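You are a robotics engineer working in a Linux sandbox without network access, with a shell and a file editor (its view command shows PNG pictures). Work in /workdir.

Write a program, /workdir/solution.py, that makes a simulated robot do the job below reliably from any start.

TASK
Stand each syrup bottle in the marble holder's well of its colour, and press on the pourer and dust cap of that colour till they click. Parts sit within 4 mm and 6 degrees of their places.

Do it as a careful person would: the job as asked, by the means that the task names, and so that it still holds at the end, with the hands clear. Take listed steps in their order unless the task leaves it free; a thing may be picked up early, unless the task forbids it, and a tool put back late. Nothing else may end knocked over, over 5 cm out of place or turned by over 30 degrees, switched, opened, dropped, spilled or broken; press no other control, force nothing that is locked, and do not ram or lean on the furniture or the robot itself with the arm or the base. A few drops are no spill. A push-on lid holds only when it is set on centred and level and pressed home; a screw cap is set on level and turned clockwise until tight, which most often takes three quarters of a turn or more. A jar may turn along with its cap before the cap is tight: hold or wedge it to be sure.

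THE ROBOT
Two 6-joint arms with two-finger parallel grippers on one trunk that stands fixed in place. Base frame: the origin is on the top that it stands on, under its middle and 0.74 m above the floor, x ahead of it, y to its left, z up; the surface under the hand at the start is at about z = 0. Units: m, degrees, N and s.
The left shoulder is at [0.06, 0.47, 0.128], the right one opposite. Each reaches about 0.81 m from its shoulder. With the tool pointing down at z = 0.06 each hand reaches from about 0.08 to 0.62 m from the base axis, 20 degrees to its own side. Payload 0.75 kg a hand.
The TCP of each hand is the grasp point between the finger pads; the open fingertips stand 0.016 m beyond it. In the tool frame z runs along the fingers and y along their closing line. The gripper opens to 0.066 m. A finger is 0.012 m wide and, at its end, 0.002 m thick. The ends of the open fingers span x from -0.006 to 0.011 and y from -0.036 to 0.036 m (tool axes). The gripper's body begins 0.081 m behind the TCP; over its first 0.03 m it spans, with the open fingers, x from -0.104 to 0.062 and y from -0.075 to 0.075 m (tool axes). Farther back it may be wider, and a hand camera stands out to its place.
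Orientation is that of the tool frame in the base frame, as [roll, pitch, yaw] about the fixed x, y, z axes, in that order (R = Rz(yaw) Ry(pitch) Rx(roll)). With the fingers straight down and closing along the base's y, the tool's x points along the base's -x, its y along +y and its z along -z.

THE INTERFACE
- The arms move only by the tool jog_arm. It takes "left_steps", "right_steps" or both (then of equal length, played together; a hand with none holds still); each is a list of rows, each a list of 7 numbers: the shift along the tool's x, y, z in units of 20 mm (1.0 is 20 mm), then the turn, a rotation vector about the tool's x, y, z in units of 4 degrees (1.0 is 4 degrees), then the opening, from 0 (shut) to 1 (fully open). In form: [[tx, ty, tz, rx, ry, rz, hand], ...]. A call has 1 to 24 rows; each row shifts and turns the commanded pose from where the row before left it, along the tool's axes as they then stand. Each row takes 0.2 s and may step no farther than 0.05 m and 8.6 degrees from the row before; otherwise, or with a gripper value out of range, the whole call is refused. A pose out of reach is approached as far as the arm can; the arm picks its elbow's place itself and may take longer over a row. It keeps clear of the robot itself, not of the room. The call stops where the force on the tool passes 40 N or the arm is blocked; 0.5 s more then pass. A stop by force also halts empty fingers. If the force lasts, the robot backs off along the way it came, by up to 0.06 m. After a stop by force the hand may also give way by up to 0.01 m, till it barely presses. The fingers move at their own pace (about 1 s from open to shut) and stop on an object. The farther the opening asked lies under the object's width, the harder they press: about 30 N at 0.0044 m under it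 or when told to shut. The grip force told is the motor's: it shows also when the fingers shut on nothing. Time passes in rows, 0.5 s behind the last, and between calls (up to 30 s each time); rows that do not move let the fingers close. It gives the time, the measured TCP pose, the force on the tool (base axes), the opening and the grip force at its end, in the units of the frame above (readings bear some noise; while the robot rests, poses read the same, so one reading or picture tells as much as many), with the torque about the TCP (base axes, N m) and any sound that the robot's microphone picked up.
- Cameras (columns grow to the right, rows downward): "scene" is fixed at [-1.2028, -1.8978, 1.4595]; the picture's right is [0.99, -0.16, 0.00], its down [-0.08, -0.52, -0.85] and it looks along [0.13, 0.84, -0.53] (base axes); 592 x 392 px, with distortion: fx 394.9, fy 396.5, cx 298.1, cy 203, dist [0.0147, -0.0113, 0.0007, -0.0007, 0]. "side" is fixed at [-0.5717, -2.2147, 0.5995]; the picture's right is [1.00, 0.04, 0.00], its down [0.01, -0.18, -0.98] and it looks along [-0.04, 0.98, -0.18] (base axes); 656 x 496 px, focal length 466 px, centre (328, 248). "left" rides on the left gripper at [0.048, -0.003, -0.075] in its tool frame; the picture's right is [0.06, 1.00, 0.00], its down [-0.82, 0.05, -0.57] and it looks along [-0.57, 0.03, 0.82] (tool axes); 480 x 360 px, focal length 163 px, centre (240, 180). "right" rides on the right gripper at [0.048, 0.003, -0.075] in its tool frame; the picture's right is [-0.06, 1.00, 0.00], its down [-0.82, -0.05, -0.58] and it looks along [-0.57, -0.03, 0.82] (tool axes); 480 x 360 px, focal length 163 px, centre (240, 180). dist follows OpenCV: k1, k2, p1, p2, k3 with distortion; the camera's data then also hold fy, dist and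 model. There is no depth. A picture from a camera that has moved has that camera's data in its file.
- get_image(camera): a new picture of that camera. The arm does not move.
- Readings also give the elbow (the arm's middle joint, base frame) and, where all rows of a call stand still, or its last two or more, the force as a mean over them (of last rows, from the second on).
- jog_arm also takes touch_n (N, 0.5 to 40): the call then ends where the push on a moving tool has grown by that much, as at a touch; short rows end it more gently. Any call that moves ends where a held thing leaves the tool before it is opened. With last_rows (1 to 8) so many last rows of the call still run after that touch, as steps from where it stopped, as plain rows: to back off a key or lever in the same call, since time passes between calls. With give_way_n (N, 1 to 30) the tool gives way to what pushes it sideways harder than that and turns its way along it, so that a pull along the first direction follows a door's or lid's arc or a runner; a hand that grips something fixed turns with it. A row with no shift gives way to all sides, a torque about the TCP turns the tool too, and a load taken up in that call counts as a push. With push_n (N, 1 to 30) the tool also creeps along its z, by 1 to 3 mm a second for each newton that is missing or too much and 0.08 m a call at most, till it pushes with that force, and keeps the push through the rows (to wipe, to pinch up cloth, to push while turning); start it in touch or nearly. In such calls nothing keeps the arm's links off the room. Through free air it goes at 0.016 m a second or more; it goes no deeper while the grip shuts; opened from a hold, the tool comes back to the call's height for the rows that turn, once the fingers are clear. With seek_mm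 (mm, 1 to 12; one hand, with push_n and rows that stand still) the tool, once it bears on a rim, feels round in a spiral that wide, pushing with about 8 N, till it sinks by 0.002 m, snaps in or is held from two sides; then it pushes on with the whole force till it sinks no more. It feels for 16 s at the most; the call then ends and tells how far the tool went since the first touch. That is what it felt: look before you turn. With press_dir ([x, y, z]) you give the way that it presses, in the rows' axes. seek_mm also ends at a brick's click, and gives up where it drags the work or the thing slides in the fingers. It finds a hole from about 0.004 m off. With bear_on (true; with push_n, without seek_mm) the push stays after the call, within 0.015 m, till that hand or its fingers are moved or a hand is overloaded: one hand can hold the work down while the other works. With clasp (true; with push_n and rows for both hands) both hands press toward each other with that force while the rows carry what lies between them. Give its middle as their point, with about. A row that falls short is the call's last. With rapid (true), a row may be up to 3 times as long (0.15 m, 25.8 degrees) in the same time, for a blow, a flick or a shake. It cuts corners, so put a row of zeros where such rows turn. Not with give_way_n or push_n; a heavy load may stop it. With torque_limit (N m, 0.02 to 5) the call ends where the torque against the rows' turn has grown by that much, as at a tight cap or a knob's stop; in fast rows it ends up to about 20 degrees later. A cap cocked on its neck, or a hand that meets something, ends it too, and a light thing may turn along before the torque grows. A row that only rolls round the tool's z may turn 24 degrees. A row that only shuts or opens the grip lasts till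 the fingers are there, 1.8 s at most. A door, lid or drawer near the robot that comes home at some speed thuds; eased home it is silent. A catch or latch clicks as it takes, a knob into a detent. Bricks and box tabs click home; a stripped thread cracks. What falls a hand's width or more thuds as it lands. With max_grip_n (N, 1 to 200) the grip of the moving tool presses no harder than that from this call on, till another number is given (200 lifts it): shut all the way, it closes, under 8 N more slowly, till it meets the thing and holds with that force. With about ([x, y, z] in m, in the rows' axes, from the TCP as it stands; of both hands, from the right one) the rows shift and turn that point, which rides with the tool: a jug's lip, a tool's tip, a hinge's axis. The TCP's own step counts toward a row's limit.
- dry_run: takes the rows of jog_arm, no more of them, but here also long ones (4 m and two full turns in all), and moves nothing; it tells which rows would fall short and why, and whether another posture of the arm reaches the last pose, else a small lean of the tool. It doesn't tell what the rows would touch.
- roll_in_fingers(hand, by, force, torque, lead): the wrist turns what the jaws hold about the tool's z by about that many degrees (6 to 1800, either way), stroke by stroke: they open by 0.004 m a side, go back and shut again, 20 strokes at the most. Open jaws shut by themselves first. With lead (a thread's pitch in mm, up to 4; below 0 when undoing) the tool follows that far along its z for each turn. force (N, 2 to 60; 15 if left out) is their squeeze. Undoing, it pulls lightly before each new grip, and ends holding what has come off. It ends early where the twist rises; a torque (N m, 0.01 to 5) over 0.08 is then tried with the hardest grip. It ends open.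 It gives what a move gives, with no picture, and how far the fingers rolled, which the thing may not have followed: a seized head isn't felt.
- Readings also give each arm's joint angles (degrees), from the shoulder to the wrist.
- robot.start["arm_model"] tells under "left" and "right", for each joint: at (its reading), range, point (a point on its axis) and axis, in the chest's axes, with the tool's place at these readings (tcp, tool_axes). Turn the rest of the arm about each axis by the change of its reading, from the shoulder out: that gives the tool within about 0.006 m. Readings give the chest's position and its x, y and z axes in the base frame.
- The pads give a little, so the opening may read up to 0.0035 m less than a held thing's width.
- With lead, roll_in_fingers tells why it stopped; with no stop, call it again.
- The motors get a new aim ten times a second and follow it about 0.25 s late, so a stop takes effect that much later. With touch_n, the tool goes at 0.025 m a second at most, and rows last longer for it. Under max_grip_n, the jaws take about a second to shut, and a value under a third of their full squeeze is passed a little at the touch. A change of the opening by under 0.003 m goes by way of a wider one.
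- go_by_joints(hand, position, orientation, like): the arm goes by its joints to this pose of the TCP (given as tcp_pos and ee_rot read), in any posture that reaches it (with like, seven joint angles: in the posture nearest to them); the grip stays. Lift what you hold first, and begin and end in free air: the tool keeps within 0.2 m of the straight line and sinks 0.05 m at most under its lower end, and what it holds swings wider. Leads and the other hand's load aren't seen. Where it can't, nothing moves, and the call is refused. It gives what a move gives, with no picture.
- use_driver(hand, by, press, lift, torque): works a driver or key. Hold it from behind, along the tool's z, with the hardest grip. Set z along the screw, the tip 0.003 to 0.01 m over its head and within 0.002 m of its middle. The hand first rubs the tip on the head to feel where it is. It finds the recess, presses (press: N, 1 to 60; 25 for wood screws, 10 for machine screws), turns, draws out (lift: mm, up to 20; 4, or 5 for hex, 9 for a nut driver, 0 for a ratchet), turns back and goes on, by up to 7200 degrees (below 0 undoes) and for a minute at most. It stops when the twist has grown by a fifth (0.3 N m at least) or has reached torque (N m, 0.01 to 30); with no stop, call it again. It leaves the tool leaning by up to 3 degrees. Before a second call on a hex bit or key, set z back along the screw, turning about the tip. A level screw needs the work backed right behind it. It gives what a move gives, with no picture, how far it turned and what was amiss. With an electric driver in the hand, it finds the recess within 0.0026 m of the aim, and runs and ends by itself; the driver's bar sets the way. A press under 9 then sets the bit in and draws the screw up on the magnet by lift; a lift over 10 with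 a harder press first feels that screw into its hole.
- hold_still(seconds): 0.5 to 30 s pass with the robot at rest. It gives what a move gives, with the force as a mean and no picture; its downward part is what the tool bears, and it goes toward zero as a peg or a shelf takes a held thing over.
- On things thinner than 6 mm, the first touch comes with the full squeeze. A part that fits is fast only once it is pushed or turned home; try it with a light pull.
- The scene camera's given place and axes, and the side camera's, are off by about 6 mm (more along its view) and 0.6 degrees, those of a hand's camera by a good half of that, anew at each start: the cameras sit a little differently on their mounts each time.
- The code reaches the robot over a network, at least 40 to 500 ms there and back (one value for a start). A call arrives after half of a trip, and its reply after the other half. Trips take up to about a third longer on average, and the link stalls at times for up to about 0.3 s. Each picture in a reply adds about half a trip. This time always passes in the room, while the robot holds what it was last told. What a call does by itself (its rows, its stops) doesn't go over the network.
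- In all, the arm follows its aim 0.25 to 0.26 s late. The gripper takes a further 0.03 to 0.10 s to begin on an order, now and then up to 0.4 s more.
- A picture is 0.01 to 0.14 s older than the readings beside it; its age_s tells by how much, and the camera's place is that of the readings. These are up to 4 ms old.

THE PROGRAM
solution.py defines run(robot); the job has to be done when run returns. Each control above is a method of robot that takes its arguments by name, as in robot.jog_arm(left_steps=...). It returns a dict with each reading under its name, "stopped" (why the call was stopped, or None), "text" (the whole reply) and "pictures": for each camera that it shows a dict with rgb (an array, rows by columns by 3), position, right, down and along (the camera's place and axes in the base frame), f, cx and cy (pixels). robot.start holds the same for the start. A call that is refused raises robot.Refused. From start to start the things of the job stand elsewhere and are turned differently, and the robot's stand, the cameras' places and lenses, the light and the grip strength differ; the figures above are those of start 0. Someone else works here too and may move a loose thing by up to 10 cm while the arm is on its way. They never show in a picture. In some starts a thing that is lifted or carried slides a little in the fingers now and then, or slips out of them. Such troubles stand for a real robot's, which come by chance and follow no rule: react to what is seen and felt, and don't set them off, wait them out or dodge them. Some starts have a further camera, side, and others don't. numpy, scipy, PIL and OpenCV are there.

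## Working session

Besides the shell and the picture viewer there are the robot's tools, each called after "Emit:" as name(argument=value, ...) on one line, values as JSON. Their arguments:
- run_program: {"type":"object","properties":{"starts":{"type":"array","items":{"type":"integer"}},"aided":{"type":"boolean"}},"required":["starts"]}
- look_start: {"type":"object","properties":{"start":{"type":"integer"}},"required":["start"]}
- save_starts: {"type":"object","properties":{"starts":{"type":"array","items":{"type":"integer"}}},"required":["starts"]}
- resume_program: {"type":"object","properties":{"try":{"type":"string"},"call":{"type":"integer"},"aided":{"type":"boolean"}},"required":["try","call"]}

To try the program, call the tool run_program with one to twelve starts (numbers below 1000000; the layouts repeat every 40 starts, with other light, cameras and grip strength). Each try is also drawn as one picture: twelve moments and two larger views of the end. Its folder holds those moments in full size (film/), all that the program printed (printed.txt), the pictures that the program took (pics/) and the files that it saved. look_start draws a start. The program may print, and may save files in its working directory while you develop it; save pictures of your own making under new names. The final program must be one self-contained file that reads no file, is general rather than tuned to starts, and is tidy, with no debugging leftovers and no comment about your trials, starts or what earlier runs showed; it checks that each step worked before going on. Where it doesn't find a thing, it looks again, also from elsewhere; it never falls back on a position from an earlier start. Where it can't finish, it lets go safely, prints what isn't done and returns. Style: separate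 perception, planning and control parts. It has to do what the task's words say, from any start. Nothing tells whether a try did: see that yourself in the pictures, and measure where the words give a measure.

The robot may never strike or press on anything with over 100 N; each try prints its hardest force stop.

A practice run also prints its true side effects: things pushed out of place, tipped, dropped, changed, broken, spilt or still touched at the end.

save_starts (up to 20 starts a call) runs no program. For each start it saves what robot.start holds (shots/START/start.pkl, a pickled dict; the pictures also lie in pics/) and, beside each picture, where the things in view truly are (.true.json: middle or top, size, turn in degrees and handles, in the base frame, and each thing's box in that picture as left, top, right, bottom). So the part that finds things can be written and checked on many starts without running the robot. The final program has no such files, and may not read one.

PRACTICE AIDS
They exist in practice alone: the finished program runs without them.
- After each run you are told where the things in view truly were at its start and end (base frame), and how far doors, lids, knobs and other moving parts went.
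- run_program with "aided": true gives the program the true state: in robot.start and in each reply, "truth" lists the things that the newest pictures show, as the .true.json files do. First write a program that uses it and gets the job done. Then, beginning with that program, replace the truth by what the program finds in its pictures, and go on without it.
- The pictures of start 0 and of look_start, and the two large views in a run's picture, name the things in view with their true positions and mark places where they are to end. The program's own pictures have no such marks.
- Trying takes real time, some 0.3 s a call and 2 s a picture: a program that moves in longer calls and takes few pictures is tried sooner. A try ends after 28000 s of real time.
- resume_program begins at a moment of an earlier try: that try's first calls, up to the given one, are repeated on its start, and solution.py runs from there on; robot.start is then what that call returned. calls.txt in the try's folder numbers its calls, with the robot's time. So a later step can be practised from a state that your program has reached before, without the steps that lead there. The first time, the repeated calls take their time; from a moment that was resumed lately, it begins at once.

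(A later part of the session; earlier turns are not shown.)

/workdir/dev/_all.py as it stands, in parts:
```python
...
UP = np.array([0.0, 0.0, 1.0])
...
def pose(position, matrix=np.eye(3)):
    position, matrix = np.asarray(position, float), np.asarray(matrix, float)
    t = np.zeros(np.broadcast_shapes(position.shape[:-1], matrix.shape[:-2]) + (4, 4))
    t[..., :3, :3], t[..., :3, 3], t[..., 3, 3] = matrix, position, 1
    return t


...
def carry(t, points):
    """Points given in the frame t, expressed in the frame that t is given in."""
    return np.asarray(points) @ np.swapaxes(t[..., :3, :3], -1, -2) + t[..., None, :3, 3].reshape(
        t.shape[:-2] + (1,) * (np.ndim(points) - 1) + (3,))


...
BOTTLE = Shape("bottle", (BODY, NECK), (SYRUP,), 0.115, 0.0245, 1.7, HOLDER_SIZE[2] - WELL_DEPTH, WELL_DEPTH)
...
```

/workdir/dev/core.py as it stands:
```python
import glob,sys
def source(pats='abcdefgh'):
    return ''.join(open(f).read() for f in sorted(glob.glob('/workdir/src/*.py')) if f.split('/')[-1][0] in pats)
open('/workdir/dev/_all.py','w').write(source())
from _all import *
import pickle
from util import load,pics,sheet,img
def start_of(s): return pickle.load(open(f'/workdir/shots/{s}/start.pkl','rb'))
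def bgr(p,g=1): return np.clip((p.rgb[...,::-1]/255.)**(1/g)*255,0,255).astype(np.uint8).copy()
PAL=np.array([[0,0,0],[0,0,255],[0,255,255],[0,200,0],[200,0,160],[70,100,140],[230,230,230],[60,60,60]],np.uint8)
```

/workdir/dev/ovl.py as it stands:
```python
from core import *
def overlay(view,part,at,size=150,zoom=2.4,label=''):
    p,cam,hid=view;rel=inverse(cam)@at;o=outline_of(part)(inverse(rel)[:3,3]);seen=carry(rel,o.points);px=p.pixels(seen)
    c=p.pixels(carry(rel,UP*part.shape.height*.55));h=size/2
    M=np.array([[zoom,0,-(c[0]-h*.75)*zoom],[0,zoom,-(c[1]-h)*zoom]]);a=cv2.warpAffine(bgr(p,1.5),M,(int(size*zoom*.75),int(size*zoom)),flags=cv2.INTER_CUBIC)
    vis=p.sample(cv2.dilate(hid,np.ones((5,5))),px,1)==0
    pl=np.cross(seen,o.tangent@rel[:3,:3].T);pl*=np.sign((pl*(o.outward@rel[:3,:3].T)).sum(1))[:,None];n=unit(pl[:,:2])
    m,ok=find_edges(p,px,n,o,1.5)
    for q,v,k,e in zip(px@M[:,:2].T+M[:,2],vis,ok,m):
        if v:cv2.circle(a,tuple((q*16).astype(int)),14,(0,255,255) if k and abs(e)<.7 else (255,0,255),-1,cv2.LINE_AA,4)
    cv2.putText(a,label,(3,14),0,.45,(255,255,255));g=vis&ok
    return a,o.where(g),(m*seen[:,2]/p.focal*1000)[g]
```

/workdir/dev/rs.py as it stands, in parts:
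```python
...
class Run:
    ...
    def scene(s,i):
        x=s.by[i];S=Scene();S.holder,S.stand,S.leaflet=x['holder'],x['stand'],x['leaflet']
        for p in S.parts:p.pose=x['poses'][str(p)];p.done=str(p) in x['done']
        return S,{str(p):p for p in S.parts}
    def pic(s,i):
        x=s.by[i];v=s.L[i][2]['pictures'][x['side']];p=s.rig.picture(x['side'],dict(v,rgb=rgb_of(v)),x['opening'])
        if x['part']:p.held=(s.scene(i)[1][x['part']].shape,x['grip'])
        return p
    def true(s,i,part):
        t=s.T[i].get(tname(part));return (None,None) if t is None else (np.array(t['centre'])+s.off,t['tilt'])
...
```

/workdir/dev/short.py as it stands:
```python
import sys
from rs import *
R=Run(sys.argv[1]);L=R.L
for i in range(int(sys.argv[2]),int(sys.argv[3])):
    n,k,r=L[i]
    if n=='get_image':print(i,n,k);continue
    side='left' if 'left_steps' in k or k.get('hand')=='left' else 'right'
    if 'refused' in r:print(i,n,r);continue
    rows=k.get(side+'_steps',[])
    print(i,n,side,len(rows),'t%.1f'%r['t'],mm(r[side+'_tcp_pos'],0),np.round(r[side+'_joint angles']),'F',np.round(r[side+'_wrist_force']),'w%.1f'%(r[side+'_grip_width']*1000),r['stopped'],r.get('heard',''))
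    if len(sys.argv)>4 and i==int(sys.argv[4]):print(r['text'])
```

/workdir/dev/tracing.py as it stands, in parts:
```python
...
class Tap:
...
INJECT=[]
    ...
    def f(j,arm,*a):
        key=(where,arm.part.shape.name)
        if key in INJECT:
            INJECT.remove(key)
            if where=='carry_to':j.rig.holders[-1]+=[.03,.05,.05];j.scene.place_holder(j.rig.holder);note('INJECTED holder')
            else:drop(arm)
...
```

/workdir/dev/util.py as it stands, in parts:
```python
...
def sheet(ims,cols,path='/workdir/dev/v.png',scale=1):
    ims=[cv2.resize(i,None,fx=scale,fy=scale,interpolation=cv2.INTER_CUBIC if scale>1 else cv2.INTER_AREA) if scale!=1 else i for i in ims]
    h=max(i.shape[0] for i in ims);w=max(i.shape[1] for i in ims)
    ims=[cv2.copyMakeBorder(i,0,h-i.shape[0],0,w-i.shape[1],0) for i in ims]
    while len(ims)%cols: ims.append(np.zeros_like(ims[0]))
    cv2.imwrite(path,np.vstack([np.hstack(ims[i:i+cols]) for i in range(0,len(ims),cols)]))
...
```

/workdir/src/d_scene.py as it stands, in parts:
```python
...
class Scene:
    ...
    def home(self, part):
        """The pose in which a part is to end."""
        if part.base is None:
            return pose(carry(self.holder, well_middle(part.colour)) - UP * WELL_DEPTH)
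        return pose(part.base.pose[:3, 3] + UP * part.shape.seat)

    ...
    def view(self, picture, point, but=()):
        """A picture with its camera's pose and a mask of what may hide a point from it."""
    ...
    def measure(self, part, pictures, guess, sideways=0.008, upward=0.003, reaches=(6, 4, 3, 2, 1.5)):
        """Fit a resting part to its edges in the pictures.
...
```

Emit:
run_program(starts=[48,49,55,57,58,61,62,63,64,65,66,67], aided=true)

```text
start 48: the program ran to its end; ended at 890 s after 465 calls; force stops 0; side effects: none; picture: runs/017_start48/film.png
truly, at the start (base frame, m): marble bottle holder middle [0.267, 0.119, 0.021], turned 7.0 degrees; blood orange syrup bottle middle [0.158, 0.256, 0.063], turned -108.0 degrees; lemon syrup bottle middle [0.19, 0.409, 0.063], turned -68.0 degrees; mint syrup bottle middle [0.374, 0.314, 0.063], turned 168.0 degrees; blackcurrant syrup bottle middle [0.467, 0.335, 0.063], turned -18.0 degrees; red pourer middle [0.448, -0.099, 0.031], turned 46.0 degrees; red dust cap middle [0.294, -0.255, 0.04], turned -25.0 degrees; yellow pourer middle [0.14, -0.325, 0.031], turned -36.0 degrees; yellow dust cap middle [0.287, -0.1, 0.04], turned 50.0 degrees; green dust cap middle [0.327, -0.242, 0.04], turned -16.0 degrees; purple pourer middle [0.358, 0.0, 0.031], turned -141.0 degrees; purple dust cap middle [0.36, -0.263, 0.04], turned -113.0 degrees; syrup leaflet middle [0.613, 0.041, 0.133], turned -94.0 degrees; pourer stand middle [0.313, -0.203, 0.013], turned -89.0 degrees
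truly, at the end (base frame, m): marble bottle holder middle [0.267, 0.119, 0.021], turned 7.0 degrees; blood orange syrup bottle middle [0.152, 0.114, 0.077], turned -118.0 degrees; lemon syrup bottle middle [0.228, 0.123, 0.077], turned 148.0 degrees; mint syrup bottle middle [0.304, 0.133, 0.077], turned 143.0 degrees; blackcurrant syrup bottle middle [0.38, 0.146, 0.077], turned -53.0 degrees; red pourer middle [0.152, 0.114, 0.154], turned 82.0 degrees; red dust cap middle [0.152, 0.114, 0.177], turned 35.0 degrees; yellow pourer middle [0.228, 0.123, 0.154], turned 96.0 degrees; yellow dust cap middle [0.228, 0.123, 0.177], turned 55.0 degrees; green pourer middle [0.304, 0.133, 0.154], turned 37.0 degrees; green dust cap middle [0.304, 0.133, 0.177], turned 96.0 degrees; purple pourer middle [0.38, 0.146, 0.154], turned -115.0 degrees; purple dust cap middle [0.38, 0.146, 0.177], turned 49.0 degrees; pourer stand middle [0.313, -0.203, 0.013], turned -89.0 degrees
0 remarks; All parts are in their places. calls 465 t 890 cpu 42

start 49: the program ran to its end; ended at 1019 s after 527 calls; force stops 0; side effects: none; picture: runs/017_start49/film.png
truly, at the start (base frame, m): marble bottle holder middle [0.159, -0.073, 0.021], turned -86.0 degrees; blood orange syrup bottle middle [0.353, -0.168, 0.063], turned 72.0 degrees; lemon syrup bottle middle [0.194, 0.299, 0.063], turned -25.0 degrees; mint syrup bottle middle [0.299, 0.036, 0.063], turned -81.0 degrees; blackcurrant syrup bottle middle [0.296, 0.182, 0.063], turned 89.0 degrees; red pourer middle [0.263, -0.078, 0.031], turned 164.0 degrees; red dust cap middle [0.345, -0.452, 0.04], turned 161.0 degrees; yellow pourer middle [0.345, -0.554, 0.031], turned -55.0 degrees; yellow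 dust cap middle [0.31, -0.259, 0.04], turned 53.0 degrees; green pourer middle [0.347, 0.119, 0.031], turned -65.0 degrees; green dust cap middle [0.299, -0.306, 0.04], turned 125.0 degrees; purple pourer middle [0.215, -0.366, 0.031], turned 89.0 degrees; purple dust cap middle [0.33, -0.35, 0.04], turned -178.0 degrees; pourer stand middle [0.344, -0.363, 0.013], turned -91.0 degrees; syrup leaflet middle [0.587, -0.139, 0.133], turned -86.0 degrees
truly, at the end (base frame, m): marble bottle holder middle [0.159, -0.073, 0.021], turned -86.0 degrees; blood orange syrup bottle middle [0.163, 0.04, 0.077], turned 97.0 degrees; lemon syrup bottle middle [0.169, -0.035, 0.077], turned -48.0 degrees; mint syrup bottle middle [0.171, -0.111, 0.077], turned -70.0 degrees; blackcurrant syrup bottle middle [0.176, -0.187, 0.077], turned 65.0 degrees; red pourer middle [0.163, 0.04, 0.154], turned 81.0 degrees; red dust cap middle [0.163, 0.04, 0.177], turned -130.0 degrees; yellow pourer middle [0.169, -0.035, 0.154], turned 40.0 degrees; green pourer middle [0.171, -0.111, 0.154], turned -52.0 degrees; purple pourer middle [0.176, -0.187, 0.154], turned 125.0 degrees; pourer stand middle [0.344, -0.363, 0.013], turned -91.0 degrees
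2 remarks; All parts are in their places. calls 527 t 1019 cpu 49

start 55: the program ran to its end; ended at 1100 s after 523 calls; force stops 0; side effects: none; picture: runs/017_start55/film.png
truly, at the start (base frame, m): marble bottle holder middle [0.26, -0.026, 0.021], turned 20.0 degrees; blood orange syrup bottle middle [0.347, 0.213, 0.063], turned -148.0 degrees; lemon syrup bottle middle [0.243, 0.384, 0.063], turned -52.0 degrees; mint syrup bottle middle [0.158, 0.189, 0.063], turned -69.0 degrees; blackcurrant syrup bottle middle [0.371, 0.309, 0.063], turned 76.0 degrees; red pourer middle [0.475, -0.332, 0.031], turned 29.0 degrees; red dust cap middle [0.296, -0.391, 0.04], turned -126.0 degrees; yellow pourer middle [0.477, -0.196, 0.031], turned 86.0 degrees; yellow dust cap middle [0.276, -0.252, 0.04], turned 93.0 degrees; green pourer middle [0.12, -0.303, 0.031], turned -42.0 degrees; green dust cap middle [0.279, -0.31, 0.04], turned 93.0 degrees; purple pourer middle [0.419, -0.165, 0.031], turned -85.0 degrees; purple dust cap middle [0.303, -0.352, 0.04], turned 76.0 degrees; pourer stand middle [0.311, -0.337, 0.013], turned -87.0 degrees
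truly, at the end (base frame, m): marble bottle holder middle [0.26, -0.026, 0.021], turned 20.0 degrees; blood orange syrup bottle middle [0.15, -0.055, 0.077], turned 178.0 degrees; lemon syrup bottle middle [0.221, -0.028, 0.077], turned -137.0 degrees; mint syrup bottle middle [0.292, -0.004, 0.077], turned -59.0 degrees; blackcurrant syrup bottle middle [0.364, 0.021, 0.077], turned 41.0 degrees; red pourer middle [0.15, -0.055, 0.154], turned 77.0 degrees; red dust cap middle [0.15, -0.055, 0.177], turned -115.0 degrees; yellow pourer middle [0.221, -0.028, 0.154], turned 86.0 degrees; yellow dust cap middle [0.221, -0.028, 0.177], turned 93.0 degrees; green dust cap middle [0.292, -0.004, 0.177], turned 156.0 degrees; purple dust cap middle [0.364, 0.021, 0.177], turned 115.0 degrees; pourer stand middle [0.311, -0.337, 0.013], turned -87.0 degrees
1 remarks; All parts are in their places. calls 523 t 1100 cpu 36

start 57: the program ran to its end; ended at 1551 s after 804 calls; force stops 0; side effects: none; picture: runs/017_start57/film.png
truly, at the start (base frame, m): marble bottle holder middle [0.239, 0.04, 0.021], turned 80.0 degrees; blood orange syrup bottle middle [0.365, 0.241, 0.063], turned 103.0 degrees; lemon syrup bottle middle [0.328, 0.326, 0.063], turned 122.0 degrees; mint syrup bottle middle [0.167, 0.339, 0.063], turned -85.0 degrees; blackcurrant syrup bottle middle [0.278, 0.43, 0.063], turned -54.0 degrees; red pourer middle [0.306, -0.427, 0.031], turned 43.0 degrees; red dust cap middle [0.292, -0.283, 0.04], turned -177.0 degrees; yellow pourer middle [0.481, -0.307, 0.031], turned -38.0 degrees; yellow dust cap middle [0.261, -0.267, 0.04], turned 21.0 degrees; green pourer middle [0.158, -0.266, 0.031], turned -22.0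 degrees; green dust cap middle [0.283, -0.232, 0.04], turned 89.0 degrees; purple pourer middle [0.469, -0.242, 0.031], turned 56.0 degrees; purple dust cap middle [0.28, -0.348, 0.04], turned 89.0 degrees; syrup leaflet middle [0.548, 0.104, 0.133], turned -101.0 degrees; pourer stand middle [0.312, -0.262, 0.013], turned -91.0 degrees
truly, at the end (base frame, m): marble bottle holder middle [0.239, 0.04, 0.021], turned 80.0 degrees; blood orange syrup bottle middle [0.208, -0.071, 0.077], turned 69.0 degrees; lemon syrup bottle middle [0.221, 0.006, 0.077], turned 74.0 degrees; mint syrup bottle middle [0.233, 0.079, 0.077], turned -26.0 degrees; blackcurrant syrup bottle middle [0.249, 0.155, 0.077], turned -175.0 degrees; green pourer middle [0.233, 0.079, 0.154], turned -82.0 degrees; purple pourer middle [0.249, 0.155, 0.154], turned 67.0 degrees; purple dust cap middle [0.249, 0.155, 0.177], turned 42.0 degrees; pourer stand middle [0.312, -0.262, 0.013], turned -91.0 degrees
8 remarks; Not done: purple bottle. calls 804 t 1551 cpu 64

start 58: the program ran to its end; ended at 1291 s after 632 calls; force stops 0; side effects: none; picture: runs/017_start58/film.png
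truly, at the start (base frame, m): marble bottle holder middle [0.291, 0.018, 0.021], turned -89.0 degrees; blood orange syrup bottle middle [0.395, -0.067, 0.063], turned -153.0 degrees; lemon syrup bottle middle [0.225, 0.25, 0.063], turned 179.0 degrees; mint syrup bottle middle [0.322, 0.332, 0.063], turned -14.0 degrees; blackcurrant syrup bottle middle [0.399, 0.129, 0.063], turned -4.0 degrees; red pourer middle [0.191, 0.006, 0.031], turned -7.0 degrees; red dust cap middle [0.349, -0.251, 0.04], turned -92.0 degrees; yellow pourer middle [0.07, -0.122, 0.031], turned -70.0 degrees; yellow dust cap middle [0.291, -0.296, 0.04], turned -22.0 degrees; green pourer middle [0.155, -0.298, 0.031], turned 149.0 degrees; green dust cap middle [0.288, -0.333, 0.04], turned -157.0 degrees; purple pourer middle [0.444, -0.271, 0.031], turned -148.0 degrees; purple dust cap middle [0.346, -0.405, 0.04], turned -148.0 degrees; syrup leaflet middle [0.592, 0.078, 0.133], turned -84.0 degrees; pourer stand middle [0.316, -0.298, 0.013], turned -88.0 degrees
truly, at the end (base frame, m): marble bottle holder middle [0.291, 0.018, 0.021], turned -89.0 degrees; blood orange syrup bottle middle [0.301, 0.131, 0.077], turned -154.0 degrees; lemon syrup bottle middle [0.301, 0.055, 0.077], turned 169.0 degrees; mint syrup bottle middle [0.305, -0.019, 0.077], turned 28.0 degrees; blackcurrant syrup bottle middle [0.305, -0.096, 0.077], turned 23.0 degrees; red pourer middle [0.301, 0.131, 0.154], turned 87.0 degrees; red dust cap middle [0.301, 0.131, 0.177], turned -135.0 degrees; yellow pourer middle [0.301, 0.055, 0.154], turned -34.0 degrees; yellow dust cap middle [0.301, 0.055, 0.177], turned -9.0 degrees; green pourer middle [0.305, -0.019, 0.154], turned -124.0 degrees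; green dust cap middle [0.305, -0.019, 0.177], turned -145.0 degrees; purple pourer middle [0.305, -0.096, 0.154], turned -110.0 degrees; pourer stand middle [0.316, -0.298, 0.013], turned -88.0 degrees
10 remarks; All parts are in their places. calls 632 t 1291 cpu 69

start 61: the program ran to its end; ended at 913 s after 501 calls; force stops 0; side effects: none; picture: runs/017_start61/film.png
truly, at the start (base frame, m): marble bottle holder middle [0.26, 0.02, 0.021], turned 100.0 degrees; blood orange syrup bottle middle [0.102, 0.074, 0.063], turned 24.0 degrees; lemon syrup bottle middle [0.334, 0.33, 0.063], turned 128.0 degrees; mint syrup bottle middle [0.236, 0.309, 0.063], turned 35.0 degrees; blackcurrant syrup bottle middle [0.036, 0.159, 0.063], turned 44.0 degrees; red pourer middle [0.438, -0.376, 0.031], turned -61.0 degrees; red dust cap middle [0.255, -0.298, 0.04], turned 20.0 degrees; yellow pourer middle [0.371, -0.395, 0.031], turned 129.0 degrees; yellow dust cap middle [0.238, -0.228, 0.04], turned 90.0 degrees; green pourer middle [0.372, -0.155, 0.031], turned 75.0 degrees; green dust cap middle [0.293, -0.247, 0.04], turned -74.0 degrees; purple pourer middle [0.173, -0.235, 0.031], turned 164.0 degrees; purple dust cap middle [0.242, -0.379, 0.04], turned -74.0 degrees; pourer stand middle [0.268, -0.315, 0.013], turned -90.0 degrees; syrup leaflet middle [0.526, -0.092, 0.133], turned -93.0 degrees
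truly, at the end (base frame, m): marble bottle holder middle [0.26, 0.02, 0.021], turned 100.0 degrees; blood orange syrup bottle middle [0.268, -0.095, 0.077], turned 0.0 degrees; lemon syrup bottle middle [0.256, -0.021, 0.077], turned 94.0 degrees; mint syrup bottle middle [0.242, 0.055, 0.077], turned 6.0 degrees; blackcurrant syrup bottle middle [0.23, 0.13, 0.077], turned 71.0 degrees; red pourer middle [0.268, -0.095, 0.154], turned 11.0 degrees; red dust cap middle [0.268, -0.095, 0.177], turned 53.0 degrees; yellow pourer middle [0.256, -0.021, 0.154], turned -170.0 degrees; yellow dust cap middle [0.256, -0.021, 0.177], turned 95.0 degrees; green pourer middle [0.242, 0.055, 0.154], turned 51.0 degrees; green dust cap middle [0.242, 0.055, 0.177], turned -61.0 degrees; purple pourer middle [0.23, 0.13, 0.154], turned -111.0 degrees; purple dust cap middle [0.23, 0.13, 0.177], turned -109.0 degrees; pourer stand middle [0.268, -0.315, 0.013], turned -90.0 degrees
0 remarks; All parts are in their places. calls 501 t 913 cpu 42

start 62: the program ran to its end; ended at 1184 s after 573 calls; force stops 0; side effects: none; picture: runs/017_start62/film.png
truly, at the start (base frame, m): marble bottle holder middle [0.298, 0.15, 0.021], turned -90.0 degrees; blood orange syrup bottle middle [0.193, 0.157, 0.063], turned 143.0 degrees; lemon syrup bottle middle [0.401, 0.154, 0.063], turned -103.0 degrees; mint syrup bottle middle [0.18, 0.37, 0.063], turned -176.0 degrees; blackcurrant syrup bottle middle [0.362, 0.4, 0.063], turned 169.0 degrees; red pourer middle [0.239, -0.213, 0.031], turned -63.0 degrees; red dust cap middle [0.315, -0.234, 0.04], turned 113.0 degrees; yellow pourer middle [0.126, -0.084, 0.031], turned 77.0 degrees; yellow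 dust cap middle [0.287, -0.167, 0.04], turned 141.0 degrees; green pourer middle [0.165, -0.301, 0.031], turned 100.0 degrees; green dust cap middle [0.33, -0.13, 0.04], turned -45.0 degrees; purple pourer middle [0.495, -0.062, 0.031], turned 11.0 degrees; purple dust cap middle [0.286, -0.272, 0.04], turned 86.0 degrees; pourer stand middle [0.318, -0.165, 0.013], turned -90.0 degrees; syrup leaflet middle [0.579, 0.246, 0.133], turned -79.0 degrees
truly, at the end (base frame, m): marble bottle holder middle [0.298, 0.15, 0.021], turned -90.0 degrees; blood orange syrup bottle middle [0.308, 0.265, 0.077], turned 169.0 degrees; lemon syrup bottle middle [0.307, 0.188, 0.077], turned -116.0 degrees; mint syrup bottle middle [0.307, 0.113, 0.077], turned -94.0 degrees; blackcurrant syrup bottle middle [0.308, 0.035, 0.077], turned 121.0 degrees; red pourer middle [0.308, 0.265, 0.154], turned 54.0 degrees; red dust cap middle [0.308, 0.265, 0.177], turned -177.0 degrees; yellow pourer middle [0.307, 0.188, 0.154], turned 111.0 degrees; yellow dust cap middle [0.307, 0.188, 0.177], turned 163.0 degrees; green pourer middle [0.307, 0.113, 0.154], turned -177.0 degrees; green dust cap middle [0.307, 0.113, 0.177], turned -63.0 degrees; purple pourer middle [0.308, 0.035, 0.154], turned 23.0 degrees; purple dust cap middle [0.308, 0.035, 0.177], turned 125.0 degrees; syrup leaflet middle [0.579, 0.246, 0.133], turned -79.0 degrees; pourer stand middle [0.318, -0.165, 0.013], turned -90.0 degrees
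1 remarks; All parts are in their places. calls 573 t 1184 cpu 51

start 63: the program ran to its end; ended at 980 s after 577 calls; force stops 0; side effects: none; picture: runs/017_start63/film.png
truly, at the start (base frame, m): marble bottle holder middle [0.273, 0.069, 0.021], turned 88.0 degrees; blood orange syrup bottle middle [0.387, 0.411, 0.063], turned 0.0 degrees; lemon syrup bottle middle [0.1, 0.251, 0.063], turned -87.0 degrees; mint syrup bottle middle [0.411, 0.157, 0.063], turned -48.0 degrees; blackcurrant syrup bottle middle [0.306, 0.344, 0.063], turned -45.0 degrees; red pourer middle [0.151, -0.195, 0.031], turned -66.0 degrees; red dust cap middle [0.351, -0.273, 0.04], turned -171.0 degrees; yellow pourer middle [0.375, -0.016, 0.031], turned -127.0 degrees; yellow dust cap middle [0.399, -0.158, 0.04], turned -161.0 degrees; green pourer middle [0.317, -0.441, 0.031], turned 49.0 degrees; green dust cap middle [0.41, -0.322, 0.04], turned -99.0 degrees; purple pourer middle [0.203, -0.273, 0.031], turned 124.0 degrees; purple dust cap middle [0.39, -0.283, 0.04], turned 4.0 degrees; pourer stand middle [0.375, -0.267, 0.013], turned -93.0 degrees; syrup leaflet middle [0.595, -0.031, 0.133], turned -96.0 degrees
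truly, at the end (base frame, m): marble bottle holder middle [0.273, 0.069, 0.021], turned 88.0 degrees; blood orange syrup bottle middle [0.256, -0.045, 0.077], turned -51.0 degrees; lemon syrup bottle middle [0.259, 0.032, 0.077], turned -69.0 degrees; mint syrup bottle middle [0.262, 0.108, 0.077], turned 5.0 degrees; blackcurrant syrup bottle middle [0.267, 0.183, 0.077], turned -68.0 degrees; red pourer middle [0.256, -0.045, 0.154], turned -66.0 degrees; red dust cap middle [0.256, -0.045, 0.177], turned -111.0 degrees; yellow pourer middle [0.259, 0.032, 0.154], turned -161.0 degrees; yellow dust cap middle [0.259, 0.032, 0.177], turned -143.0 degrees; green pourer middle [0.262, 0.108, 0.154], turned 61.0 degrees; green dust cap middle [0.262, 0.108, 0.177], turned -97.0 degrees; purple pourer middle [0.267, 0.183, 0.154], turned 171.0 degrees; purple dust cap middle [0.267, 0.183, 0.177], turned 104.0 degrees; pourer stand middle [0.375, -0.267, 0.013], turned -93.0 degrees
1 remarks; All parts are in their places. calls 577 t 980 cpu 50

start 64: the program ran to its end; ended at 1270 s after 592 calls; force stops 0; side effects: none; picture: runs/017_start64/film.png
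truly, at the start (base frame, m): marble bottle holder middle [0.224, -0.154, 0.021], turned 11.0 degrees; blood orange syrup bottle middle [0.101, 0.078, 0.063], turned 65.0 degrees; lemon syrup bottle middle [0.301, -0.02, 0.063], turned -109.0 degrees; mint syrup bottle middle [0.454, 0.108, 0.063], turned 132.0 degrees; blackcurrant syrup bottle middle [0.396, 0.006, 0.063], turned -38.0 degrees; red pourer middle [0.211, -0.654, 0.031], turned 15.0 degrees; red dust cap middle [0.321, -0.499, 0.04], turned 28.0 degrees; yellow pourer middle [0.208, -0.427, 0.031], turned -57.0 degrees; yellow dust cap middle [0.288, -0.378, 0.04], turned 90.0 degrees; green pourer middle [0.397, -0.305, 0.031], turned 8.0 degrees; green dust cap middle [0.288, -0.436, 0.04], turned 90.0 degrees; purple pourer middle [0.451, -0.524, 0.031], turned -144.0 degrees; purple dust cap middle [0.288, -0.552, 0.04], turned 90.0 degrees; pourer stand middle [0.318, -0.465, 0.013], turned -90.0 degrees; syrup leaflet middle [0.578, -0.157, 0.133], turned -88.0 degrees
truly, at the end (base frame, m): marble bottle holder middle [0.224, -0.154, 0.021], turned 11.0 degrees; blood orange syrup bottle middle [0.109, -0.167, 0.077], turned 61.0 degrees; lemon syrup bottle middle [0.183, -0.152, 0.077], turned -178.0 degrees; mint syrup bottle middle [0.258, -0.135, 0.077], turned -177.0 degrees; blackcurrant syrup bottle middle [0.334, -0.12, 0.077], turned -50.0 degrees; red pourer middle [0.109, -0.167, 0.154], turned 147.0 degrees; red dust cap middle [0.109, -0.167, 0.177], turned 110.0 degrees; yellow pourer middle [0.183, -0.152, 0.154], turned 85.0 degrees; yellow dust cap middle [0.183, -0.152, 0.177], turned 128.0 degrees; green pourer middle [0.258, -0.135, 0.154], turned 35.0 degrees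; green dust cap middle [0.258, -0.135, 0.177], turned 137.0 degrees; purple pourer middle [0.334, -0.12, 0.154], turned -83.0 degrees; purple dust cap middle [0.334, -0.12, 0.177], turned 96.0 degrees; pourer stand middle [0.318, -0.465, 0.013], turned -90.0 degrees
5 remarks; All parts are in their places. calls 592 t 1270 cpu 41

start 65: the program ran to its end; ended at 954 s after 497 calls; force stops 0; side effects: none; picture: runs/017_start65/film.png
truly, at the start (base frame, m): marble bottle holder middle [0.257, 0.016, 0.021], turned -92.0 degrees; blood orange syrup bottle middle [0.131, 0.09, 0.063], turned -148.0 degrees; lemon syrup bottle middle [0.251, 0.284, 0.063], turned 86.0 degrees; mint syrup bottle middle [0.383, 0.415, 0.063], turned 52.0 degrees; blackcurrant syrup bottle middle [0.141, 0.228, 0.063], turned -35.0 degrees; red pourer middle [0.401, -0.264, 0.031], turned -70.0 degrees; red dust cap middle [0.257, -0.357, 0.04], turned -108.0 degrees; yellow pourer middle [0.363, -0.365, 0.031], turned 59.0 degrees; green pourer middle [0.001, -0.151, 0.031], turned 143.0 degrees; purple pourer middle [0.384, -0.129, 0.031], turned -110.0 degrees; pourer stand middle [0.248, -0.362, 0.013], turned -84.0 degrees
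truly, at the end (base frame, m): marble bottle holder middle [0.257, 0.016, 0.021], turned -92.0 degrees; blood orange syrup bottle middle [0.272, 0.128, 0.077], turned -124.0 degrees; lemon syrup bottle middle [0.27, 0.052, 0.077], turned 75.0 degrees; mint syrup bottle middle [0.268, -0.024, 0.077], turned -6.0 degrees; blackcurrant syrup bottle middle [0.264, -0.097, 0.077], turned -60.0 degrees; red pourer middle [0.272, 0.128, 0.154], turned 16.0 degrees; red dust cap middle [0.272, 0.128, 0.177], turned 2.0 degrees; yellow pourer middle [0.27, 0.052, 0.154], turned 108.0 degrees; yellow dust cap middle [0.27, 0.052, 0.177], turned 157.0 degrees; green pourer middle [0.268, -0.024, 0.154], turned 96.0 degrees; green dust cap middle [0.268, -0.024, 0.177], turned 145.0 degrees; purple pourer middle [0.264, -0.097, 0.154], turned -98.0 degrees; purple dust cap middle [0.264, -0.097, 0.177], turned 157.0 degrees; pourer stand middle [0.248, -0.362, 0.013], turned -84.0 degrees
0 remarks; All parts are in their places. calls 497 t 954 cpu 38

start 66: the program ran to its end; ended at 865 s after 505 calls; force stops 0; side effects: none; picture: runs/017_start66/film.png
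truly, at the start (base frame, m): marble bottle holder middle [0.227, 0.014, 0.021], turned -21.0 degrees; blood orange syrup bottle middle [0.393, 0.403, 0.063], turned -8.0 degrees; lemon syrup bottle middle [0.169, 0.318, 0.063], turned -42.0 degrees; mint syrup bottle middle [0.204, 0.221, 0.063], turned -141.0 degrees; blackcurrant syrup bottle middle [0.356, 0.234, 0.063], turned -27.0 degrees; red pourer middle [0.328, -0.449, 0.031], turned -38.0 degrees; red dust cap middle [0.266, -0.318, 0.04], turned -179.0 degrees; yellow dust cap middle [0.323, -0.158, 0.04], turned -124.0 degrees; green pourer middle [0.415, -0.336, 0.031], turned -160.0 degrees; green dust cap middle [0.283, -0.197, 0.04], turned 44.0 degrees; purple pourer middle [0.406, -0.162, 0.031], turned -37.0 degrees; purple dust cap middle [0.272, -0.243, 0.04], turned 180.0 degrees; syrup leaflet middle [0.595, 0.058, 0.133], turned -90.0 degrees; pourer stand middle [0.318, -0.265, 0.013], turned -90.0 degrees
truly, at the end (base frame, m): marble bottle holder middle [0.227, 0.014, 0.021], turned -21.0 degrees; blood orange syrup bottle middle [0.125, 0.066, 0.077], turned -82.0 degrees; lemon syrup bottle middle [0.197, 0.038, 0.077], turned -110.0 degrees; mint syrup bottle middle [0.267, 0.011, 0.077], turned -153.0 degrees; blackcurrant syrup bottle middle [0.338, -0.016, 0.077], turned -50.0 degrees; red pourer middle [0.125, 0.066, 0.154], turned 48.0 degrees; red dust cap middle [0.125, 0.066, 0.177], turned -131.0 degrees; yellow pourer middle [0.197, 0.038, 0.154], turned 153.0 degrees; yellow dust cap middle [0.197, 0.038, 0.177], turned -101.0 degrees; green pourer middle [0.267, 0.011, 0.154], turned -101.0 degrees; green dust cap middle [0.267, 0.011, 0.177], turned 55.0 degrees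; purple pourer middle [0.338, -0.016, 0.154], turned 26.0 degrees; purple dust cap middle [0.338, -0.016, 0.177], turned -169.0 degrees; pourer stand middle [0.318, -0.265, 0.013], turned -90.0 degrees
1 remarks; All parts are in their places. calls 505 t 865 cpu 39

start 67: the program ran to its end; ended at 971 s after 482 calls; force stops 0; side effects: none; picture: runs/017_start67/film.png
truly, at the start (base frame, m): marble bottle holder middle [0.297, 0.04, 0.021], turned -86.0 degrees; blood orange syrup bottle middle [0.337, 0.299, 0.063], turned -86.0 degrees; lemon syrup bottle middle [0.195, 0.378, 0.063], turned -78.0 degrees; mint syrup bottle middle [0.121, 0.129, 0.063], turned -118.0 degrees; blackcurrant syrup bottle middle [0.243, 0.283, 0.063], turned 151.0 degrees; red pourer middle [0.432, 0.011, 0.031], turned -18.0 degrees; yellow pourer middle [0.369, -0.31, 0.031], turned -40.0 degrees; yellow dust cap middle [0.269, -0.357, 0.04], turned -42.0 degrees; green pourer middle [0.376, -0.207, 0.031], turned -70.0 degrees; green dust cap middle [0.263, -0.24, 0.04], turned 154.0 degrees; purple pourer middle [0.46, -0.066, 0.031], turned -110.0 degrees; pourer stand middle [0.222, -0.286, 0.013], turned -93.0 degrees; syrup leaflet middle [0.604, 0.096, 0.133], turned -87.0 degrees
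truly, at the end (base frame, m): marble bottle holder middle [0.297, 0.04, 0.021], turned -86.0 degrees; blood orange syrup bottle middle [0.302, 0.155, 0.077], turned -117.0 degrees; lemon syrup bottle middle [0.306, 0.077, 0.077], turned -172.0 degrees; mint syrup bottle middle [0.309, 0.002, 0.077], turned -93.0 degrees; blackcurrant syrup bottle middle [0.316, -0.074, 0.077], turned 116.0 degrees; red pourer middle [0.302, 0.155, 0.154], turned -19.0 degrees; red dust cap middle [0.302, 0.155, 0.177], turned 66.0 degrees; yellow pourer middle [0.306, 0.077, 0.154], turned 33.0 degrees; yellow dust cap middle [0.306, 0.077, 0.177], turned 46.0 degrees; green pourer middle [0.309, 0.002, 0.154], turned -45.0 degrees; green dust cap middle [0.309, 0.002, 0.177], turned 171.0 degrees; purple pourer middle [0.316, -0.074, 0.154], turned -96.0 degrees; purple dust cap middle [0.316, -0.074, 0.177], turned -164.0 degrees; pourer stand middle [0.222, -0.286, 0.013], turned -93.0 degrees
2 remarks; All parts are in their places. calls 482 t 971 cpu 39
```

```bash
cd /workdir && cat > dev/ev.sh <<'E'
#!/bin/bash
cd /workdir; for d in runs/$1_*; do n=$(grep -h "PRINT\|INJECT\|TRUTH\|FIND\|HOME\|STOPP\|thud\|Traceback" $d/notes.txt | grep -v "All parts"| sed -E 's/ [0-9]+s / /; s/PRINT //; s/Trying another way: //; s/; the commanded pose is now the measured one//; s/; lining it up again//' | cut -c1-${2:-130}); [ -n "$n" ] && echo "# $d" && echo "$n"; done
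E
chmod +x dev/ev.sh; dev/ev.sh 017
```

```text
# runs/017_start49
176 the left arm has no clear way.
177 STOPPED stopped in row 1 (left hand): the held thing left the tool
177 While drawing back, the left arm stopped in row 1 (left hand): the held thing left the tool.
186 FIND 3 pb:e(3,-4,-3)
394 HOME? green dust cap 1 False
476 HOME? purple dust cap 1 False
# runs/017_start55
371 HOME? yellow dust cap 1 False
422 HOME? red dust cap 1 False
463 HOME? green dust cap 1 False
497 The purple dust cap did not go in.
# runs/017_start57
79 the fingers do not get down to the purple bottle.
329 the purple pourer cannot be set there as it is held.
330 the purple pourer cannot be set there as it is held.
381 FIND 14
453 HOME? red dust cap 1 False
494 HOME? yellow dust cap 1 False
573 HOME? purple bottle 3 False
580 HOME? purple bottle 3 False
610 HOME? purple bottle 17 False
610 FIND 17 pb:e(-8,3,28)
640 FIND 14
644 the purple bottle is not as it was last seen.
652 FIND 3 pb:e(-6,-21,-11)L
659 HOME? purple pourer 3 False
659 HOME? purple dust cap 3 False
666 HOME? purple pourer 3 False
666 HOME? purple dust cap 3 False
697 HOME? purple dust cap 17 False
697 FIND 17 pp:NONE pd:NONE
697 The purple pourer went home but cannot be made out there.
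697 The purple dust cap went home but cannot be made out there.
727 FIND 14
735 HOME? purple pourer 3 False
735 HOME? purple dust cap 3 False
744 HOME? purple pourer 3 False
744 HOME? purple dust cap 3 False
773 HOME? purple dust cap 17 False
773 FIND 17 pp:NONE pd:NONE
773 The purple pourer went home but cannot be made out there.
773 The purple dust cap went home but cannot be made out there.
803 FIND 14
804 Not done: purple bottle.
# runs/017_start58
114 the green bottle has left the fingers.
115 STOPPED stopped in row 1 (left hand): the held thing left the tool
115 While drawing back, the left arm stopped in row 1 (left hand): the held thing left the tool.
125 FIND 3 gb:e(-1,-1,-3)
175 the left arm has no clear way.
176 STOPPED stopped in row 1 (left hand): the held thing left the tool
176 While drawing back, the left arm stopped in row 1 (left hand): the held thing left the tool.
185 FIND 3 pb:e(-2,1,0)
234 the left arm has no clear way.
397 TRUTH moved purple dust cap [0.346, -0.405, 0.04] [0.35, -0.382, 0.021] 0
399 the purple dust cap is not as it was last seen.
408 FIND 3 pd:e(-2,-1,18)
413 the purple dust cap is not as it was last seen.
424 FIND 3 pd:e(-1,-4,18)
430 the purple dust cap is not as it was last seen.
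439 FIND 3 pd:e(-1,-2,18)
447 the purple dust cap is not as it was last seen.
456 FIND 3 pd:e(-2,-2,19)
461 the purple dust cap is not as it was last seen.
470 FIND 3 pd:e(-2,-1,18)
540 HOME? green dust cap 1 False
580 HOME? yellow dust cap 1 False
# runs/017_start61
421 HOME? yellow dust cap 1 False
# runs/017_start62
414 TRUTH moved green dust cap [0.33, -0.13, 0.04] [0.303, -0.071, 0.04] 0
417 the green dust cap is not as it was last seen.
427 FIND 3 gd:e(-1,0,1)
# runs/017_start63
136 STOPPED stopped in row 7 (left hand): the held thing left the tool
136 the left arm stopped in row 7 (left hand): the held thing left the tool.
145 FIND 3 gb:e(0,1,-1)
450 HOME? yellow dust cap 1 False
# runs/017_start64
79 STOPPED stopped in row 1 (right hand): the held thing left the tool
79 the right arm stopped in row 1 (right hand): the held thing left the tool.
88 FIND 3 yb:e(1,0,-2)
204 the green bottle has left the fingers.
205 STOPPED stopped in row 1 (left hand): the held thing left the tool
205 While drawing back, the left arm stopped in row 1 (left hand): the held thing left the tool.
214 HOME? green bottle 3 True
214 FIND 3 gb:e(-191,-241,13)
218 the green bottle is not as it was last seen.
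443 HOME? red dust cap 1 False
488 HOME? yellow dust cap 1 False
530 HOME? green dust cap 1 False
542 TRUTH moved purple dust cap [0.288, -0.552, 0.04] [0.296, -0.475, 0.034] 89
546 the purple dust cap is not as it was last seen.
# runs/017_start65
403 HOME? green dust cap 1 False
# runs/017_start66
156 the fingers do not get down to the yellow bottle.
453 HOME? yellow dust cap 1 False
# runs/017_start67
345 HOME? green dust cap 1 False
447 The red dust cap did not go in.
454 The red dust cap did not go in.
```

```bash
cd /workdir && f(){ awk -v a=$2 -v b=$3 '$1>=a && $1<=b' runs/$1/notes.txt | sed -E 's/ [0-9]+s / /' | cut -c1-140; echo; }; f 017_start49 165 180; f 017_start58 108 116;  f 017_start58 168 177; f 017_start58 226 240; f 017_start64 72 80; f 017_start64 198 235; cd dev; python short.py 017_start49 172 179 | cut -c1-150;  python short.py 017_start64 75 81 | cut -c1-150
```

```text
167  recognise purple bottle e(2,-2,-1) lean 0
168  settled in 1 (-0.7,0.2,-2.8)
169  recognise purple bottle e(1,-1,-1) lean 0
169  measure purple bottle 2 q0.76/197 d(0.2,-0.4,-0.2) e(1,-1,-1)
172  lowered in 3 (0.0,1.1,-2.4) 
174  gripped hold(-0.6,0.0,7.6) ax(-41.9,-0.2) -> hold(-0.3,0.1,7.5) ax(-41.7,-0.0) w 25.2 e(1,-1,-1)
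176  held False None w 25.2  lean 1 T0
176 PRINT Trying another way: the left arm has no clear way.
177 STOPPED stopped in row 1 (left hand): the held thing left the tool; the commanded pose is now the measured one
177 PRINT While drawing back, the left arm stopped in row 1 (left hand): the held thing left the tool; the commanded pose is now the measure

111  lowered in 4 (-0.1,1.3,-0.6) 
113  gripped hold(2.0,0.0,7.7) ax(-18.1,-0.4) -> hold(2.3,0.0,7.5) ax(-17.8,-0.3) w 24.4 e(-1,0,0)
114 PRINT Trying another way: the green bottle has left the fingers.
115 STOPPED stopped in row 1 (left hand): the held thing left the tool; the commanded pose is now the measured one
115 PRINT While drawing back, the left arm stopped in row 1 (left hand): the held thing left the tool; the commanded pose is now the measure

168  recognise purple bottle e(-1,0,0) lean 0
168  measure purple bottle 2 q0.77/228 d(0.6,-0.7,-1.0) e(-0,-1,-1)
171  lowered in 3 (0.9,1.2,-1.4) 
173  gripped hold(2.1,-0.0,7.5) ax(-25.9,-0.1) -> hold(2.0,0.1,7.0) ax(-26.3,-0.1) w 24.1 e(-1,-0,-0)
175  held False None w 25.5  lean 0 T0
175 PRINT Trying another way: the left arm has no clear way.
176 STOPPED stopped in row 1 (left hand): the held thing left the tool; the commanded pose is now the measured one
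176 PRINT While drawing back, the left arm stopped in row 1 (left hand): the held thing left the tool; the commanded pose is now the measure

226  recognise purple bottle e(-1,1,0) lean 0
226  measure purple bottle 2 q0.82/215 d(-0.0,0.2,0.1) e(-1,1,0)
230  lowered in 4 (-0.1,0.3,-3.3) 
232  gripped hold(-0.0,-0.0,5.6) ax(-33.9,0.0) -> hold(0.4,-0.2,5.5) ax(-33.3,-0.2) w 25.2 e(-1,1,0)
234  held hold(0.8,-0.3,6.2) ax(-32.7,0.1) q0.75/64 w 24.6 e(-2,0,1) lean 1 T1
234 PRINT Trying another way: the left arm has no clear way.
238 carried final (297,-94,135) slope 33 q (-76,41,52,29,65,-62)
239  held hold(0.9,-0.3,6.5) ax(-32.4,0.1) q0.72/64 w 24.6 e(-1,0,-1) lean 3 T2
239  holder 1 q1.00/11 d(0.1,-0.4,-0.3) (0.1,-0.0,-0.1)

74  lowered in 3 (-0.4,0.2,0.3) 
76  gripped hold(2.3,0.0,7.9) ax(-10.0,-0.1) -> hold(2.5,0.4,7.7) ax(-10.1,0.4) w 24.5 e(1,-1,0)
78  held False None w 21.1  lean 1 T0
79 STOPPED stopped in row 1 (right hand): the held thing left the tool; the commanded pose is now the measured one
79 PRINT Trying another way: the right arm stopped in row 1 (right hand): the held thing left the tool; the commanded pose is now the measur

198  settled in 3 (-0.4,-0.6,-0.0)
199  recognise green bottle e(1,0,1) lean 0
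199  measure green bottle 2 q0.86/219 d(0.1,-0.0,-0.0) e(1,-0,1)
201  lowered in 2 (0.9,1.0,-0.5) 
203  gripped hold(2.2,0.0,8.4) ax(-34.0,-0.1) -> hold(3.6,-0.9,8.2) ax(-33.4,-0.1) w 23.5 e(1,0,1)
204 PRINT Trying another way: the green bottle has left the fingers.
205 STOPPED stopped in row 1 (left hand): the held thing left the tool; the commanded pose is now the measured one
205 PRINT While drawing back, the left arm stopped in row 1 (left hand): the held thing left the tool; the commanded pose is now the measure
214 HOME? green bottle 3 True
214 FIND 3 gb:e(-191,-241,13)
214 == take green bottle right at (248,-137,138) slope 10 cost 1 
218  recognise green bottle e(4,2,-2) lean 0
218 PRINT Trying another way: the green bottle is not as it was last seen.
218 == take green bottle left at (444,107,123) slope 34 cost 4 
222  recognise green bottle e(3,0,2) lean 0
224  settled in 2 (0.6,-0.3,-1.4)
225  recognise green bottle e(3,0,1) lean 0
225  measure green bottle 2 q0.82/223 d(-0.2,-0.3,-0.2) e(2,-0,1)
229  lowered in 4 (2.3,-0.6,-0.4) 
231  gripped hold(1.6,0.0,7.8) ax(-34.3,0.0) -> hold(2.7,-0.9,7.3) ax(-34.0,0.5) w 23.5 e(2,0,1)
233  held hold(3.0,-1.0,8.0) ax(-33.6,0.3) q0.82/65 w 23.5 e(2,-1,1) lean 1 T1

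172 jog_arm left 3 t351.3 (291,187,118) [ 41. -12.   0. 136.  46.  27. -67.] F [ 0. -1.  3.] w50.7 None 
173 jog_arm left 1 t352.7 (290,187,117) [ 40. -12.   0. 136.  46.  27. -67.] F [-2.  2.  4.] w25.2 None 
174 get_image {'camera': 'left'}
175 jog_arm left 6 t355.2 (291,186,143) [ 40. -15.   0. 133.  40.  31. -59.] F [-0. -2. -4.] w25.2 None 
176 get_image {'camera': 'left'}
177 jog_arm left 8 t363.6 (292,186,148) [ 40. -15.   0. 132.  40.  32. -59.] F [-0.  0.  0.] w0.0 stopped in row 1 (left hand): the held thing left th
178 jog_arm left 9 t366.4 (296,183,222) [ 40. -20.   0. 123.  30.  42. -46.] F [ 2. -1. -3.] w0.0 None 
75 jog_arm right 1 t187.8 (296,-13,124) [62. 24.  0. 77.  0. 67.  5.] F [1. 1. 4.] w24.5 None 
76 get_image {'camera': 'right'}
77 jog_arm right 6 t190.7 (296,-11,154) [62. 24.  0. 72.  1. 72.  5.] F [-0.  0. -2.] w21.1 None 
78 get_image {'camera': 'right'}
79 jog_arm right 12 t192.8 (296,-11,156) [62. 23.  0. 72.  1. 72.  5.] F [-0. -0.  0.] w0.0 stopped in row 1 (right hand): the held thing left the too
80 jog_arm right 9 t195.5 (297,-8,224) [63. 23.  0. 60.  1. 83.  5.] F [-1. -2. -3.] w0.0 None 
```

```bash
cd /workdir && f(){ awk -v a=$2 -v b=$3 '$1>=a && $1<=b' runs/$1/notes.txt | sed -E 's/ [0-9]+s / /' | cut -c1-140; echo; }; f 017_start57 70 80; f 017_start57 316 345; f 017_start66 150 157; f 017_start58 456 500; cd dev; cat > t1.py <<'E'
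from rs import *
from ovl import overlay
R=Run('017_start57');out=[]
for x in R.S:
    if 565<x['i']<582:
        S,P=R.scene(x['i']);p=R.pic(x['i']);part=P['purple bottle'];h=S.home(part);f=S.measure(part,[p],h,.003,.002)
        out.append(overlay(S.view(p,carry(h,BOTTLE.heart),[part]),part,f.pose,size=110,zoom=3,label='%d q%.2f/%d'%(x['i'],f.quality,f.expected))[0])
R=Run('017_start58')
for x in R.S:
    if x['by']=='approach' and 396<x['i']<480 and len(out)<12:
        S,P=R.scene(x['i']);p=R.pic(x['i']);part=P['purple dust cap'];c,_=R.true(x['i'],part)
        out.append(overlay(S.view(p,c,[part]),part,pose(c-UP*.0135),size=110,zoom=3,label='%d'%(x['i']))[0])
sheet(out,6)
E
python t1.py
```

```text
71  settled in 2 (-0.1,-0.8,0.6)
72  recognise purple bottle e(0,-1,-1) lean 0
72  measure purple bottle 2 q0.88/180 d(0.1,-0.1,-0.1) e(0,-1,-1)
79  lowered in 7 (1.3,0.6,4.9) 
79 PRINT Trying another way: the fingers do not get down to the purple bottle.
80 == take yellow bottle left at (333,324,124) slope 10 cost 1 

319  recognise purple pourer e(0,0,-2) lean 0
321  settled in 2 (-0.3,0.4,0.2)
322  recognise purple pourer e(-0,-1,-0) lean 0
322  measure purple pourer 2 q0.93/278 d(0.1,0.0,-0.0) e(-0,-1,-0)
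325  lowered in 3 (-1.2,1.8,0.4) 
327  gripped hold(3.3,0.0,8.4) ax(-34.1,-0.3) -> hold(2.5,-0.4,8.2) ax(-34.3,-0.7) w 25.5 e(0,-1,-0)
329  held hold(2.3,-0.3,7.9) ax(-32.0,-0.6) q0.77/115 w 25.5 e(0,-1,0) lean 2 T1
329 PRINT Trying another way: the purple pourer cannot be set there as it is held.
330 PRINT Trying another way: the purple pourer cannot be set there as it is held.
332 carried relay (458,-361,31) slope 32 q (5,11,124,48,29,-75)
333  held hold(2.3,-0.3,7.9) ax(-32.0,-0.6) q0.72/114 w 25.3 e(-1,-1,-0) lean 1 T2
338  settled in 5 (-0.6,-0.2,0.3)
339  held hold(2.3,-0.3,7.9) ax(-32.0,-0.6) q0.77/114 w 25.3 e(-1,-1,-0) lean 0 T2
345  lowered in 6 (1.0,1.7,8.8) TRUE(210,-514,-124) tilt 2

156  lowered in 7 (1.2,0.7,4.9) 
156 PRINT Trying another way: the fingers do not get down to the yellow bottle.
157 == take yellow bottle left at (170,317,129) slope 10 cost 1 

456 FIND 3 pd:e(-2,-2,19)
456 == take purple dust cap right at (346,-383,51) slope 0 cost 1 
459  recognise purple dust cap e(-3,-3,17) lean 0
460  settled in 1 (-0.5,0.0,-2.2)
461  recognise purple dust cap None
461 PRINT Trying another way: the purple dust cap is not as it was last seen.
470 FIND 3 pd:e(-2,-1,18)
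470 == take purple dust cap right at (346,-382,50) slope 0 cost 1 
473  recognise purple dust cap e(-2,-3,16) lean 0
475  settled in 2 (0.7,-0.5,-0.9)
476  recognise purple dust cap e(-4,-2,14) lean 0
476  measure purple dust cap 2 q0.63/116 d(1.9,0.5,-4.2) e(-3,-1,10)
477  settled in 1 (0.2,-0.8,-0.3)
478  recognise purple dust cap e(-3,-1,8) lean 0
478  measure purple dust cap 2 q0.54/118 d(1.7,0.1,-1.3) e(-2,-1,7)
485  lowered in 7 (0.1,0.9,3.0) 
487  gripped hold(4.1,-0.0,11.9) ax(-0.1,-0.1) -> hold(4.1,-0.0,11.9) ax(-0.1,-0.1) w 14.8 e(-3,-0,8)
489  held hold(4.1,0.1,14.1) ax(1.2,0.0) q0.82/34 w 14.8 e(-3,-1,6) lean 1 T1
490 carried final (303,-92,193) slope 1 q (57,19,71,-1,90,18)
491  held hold(4.0,0.1,15.6) ax(3.2,0.0) q0.94/34 w 14.8 e(-3,-1,5) lean 2 T1
491  measure purple pourer 1 q0.66/100 d(-0.2,0.1,-0.4) e(-1,0,-0)
494  settled in 3 (0.2,0.3,-1.0)
495  held hold(4.0,0.1,15.6) ax(3.2,0.0) q0.65/34 w 14.8 e(-4,-1,5) lean 0 T4
495  measure purple pourer 2 q0.54/156 d(-0.7,-0.3,-0.0) e(-1,-0,-0)
495  over TRUE(3,1,28) tilt 4
```

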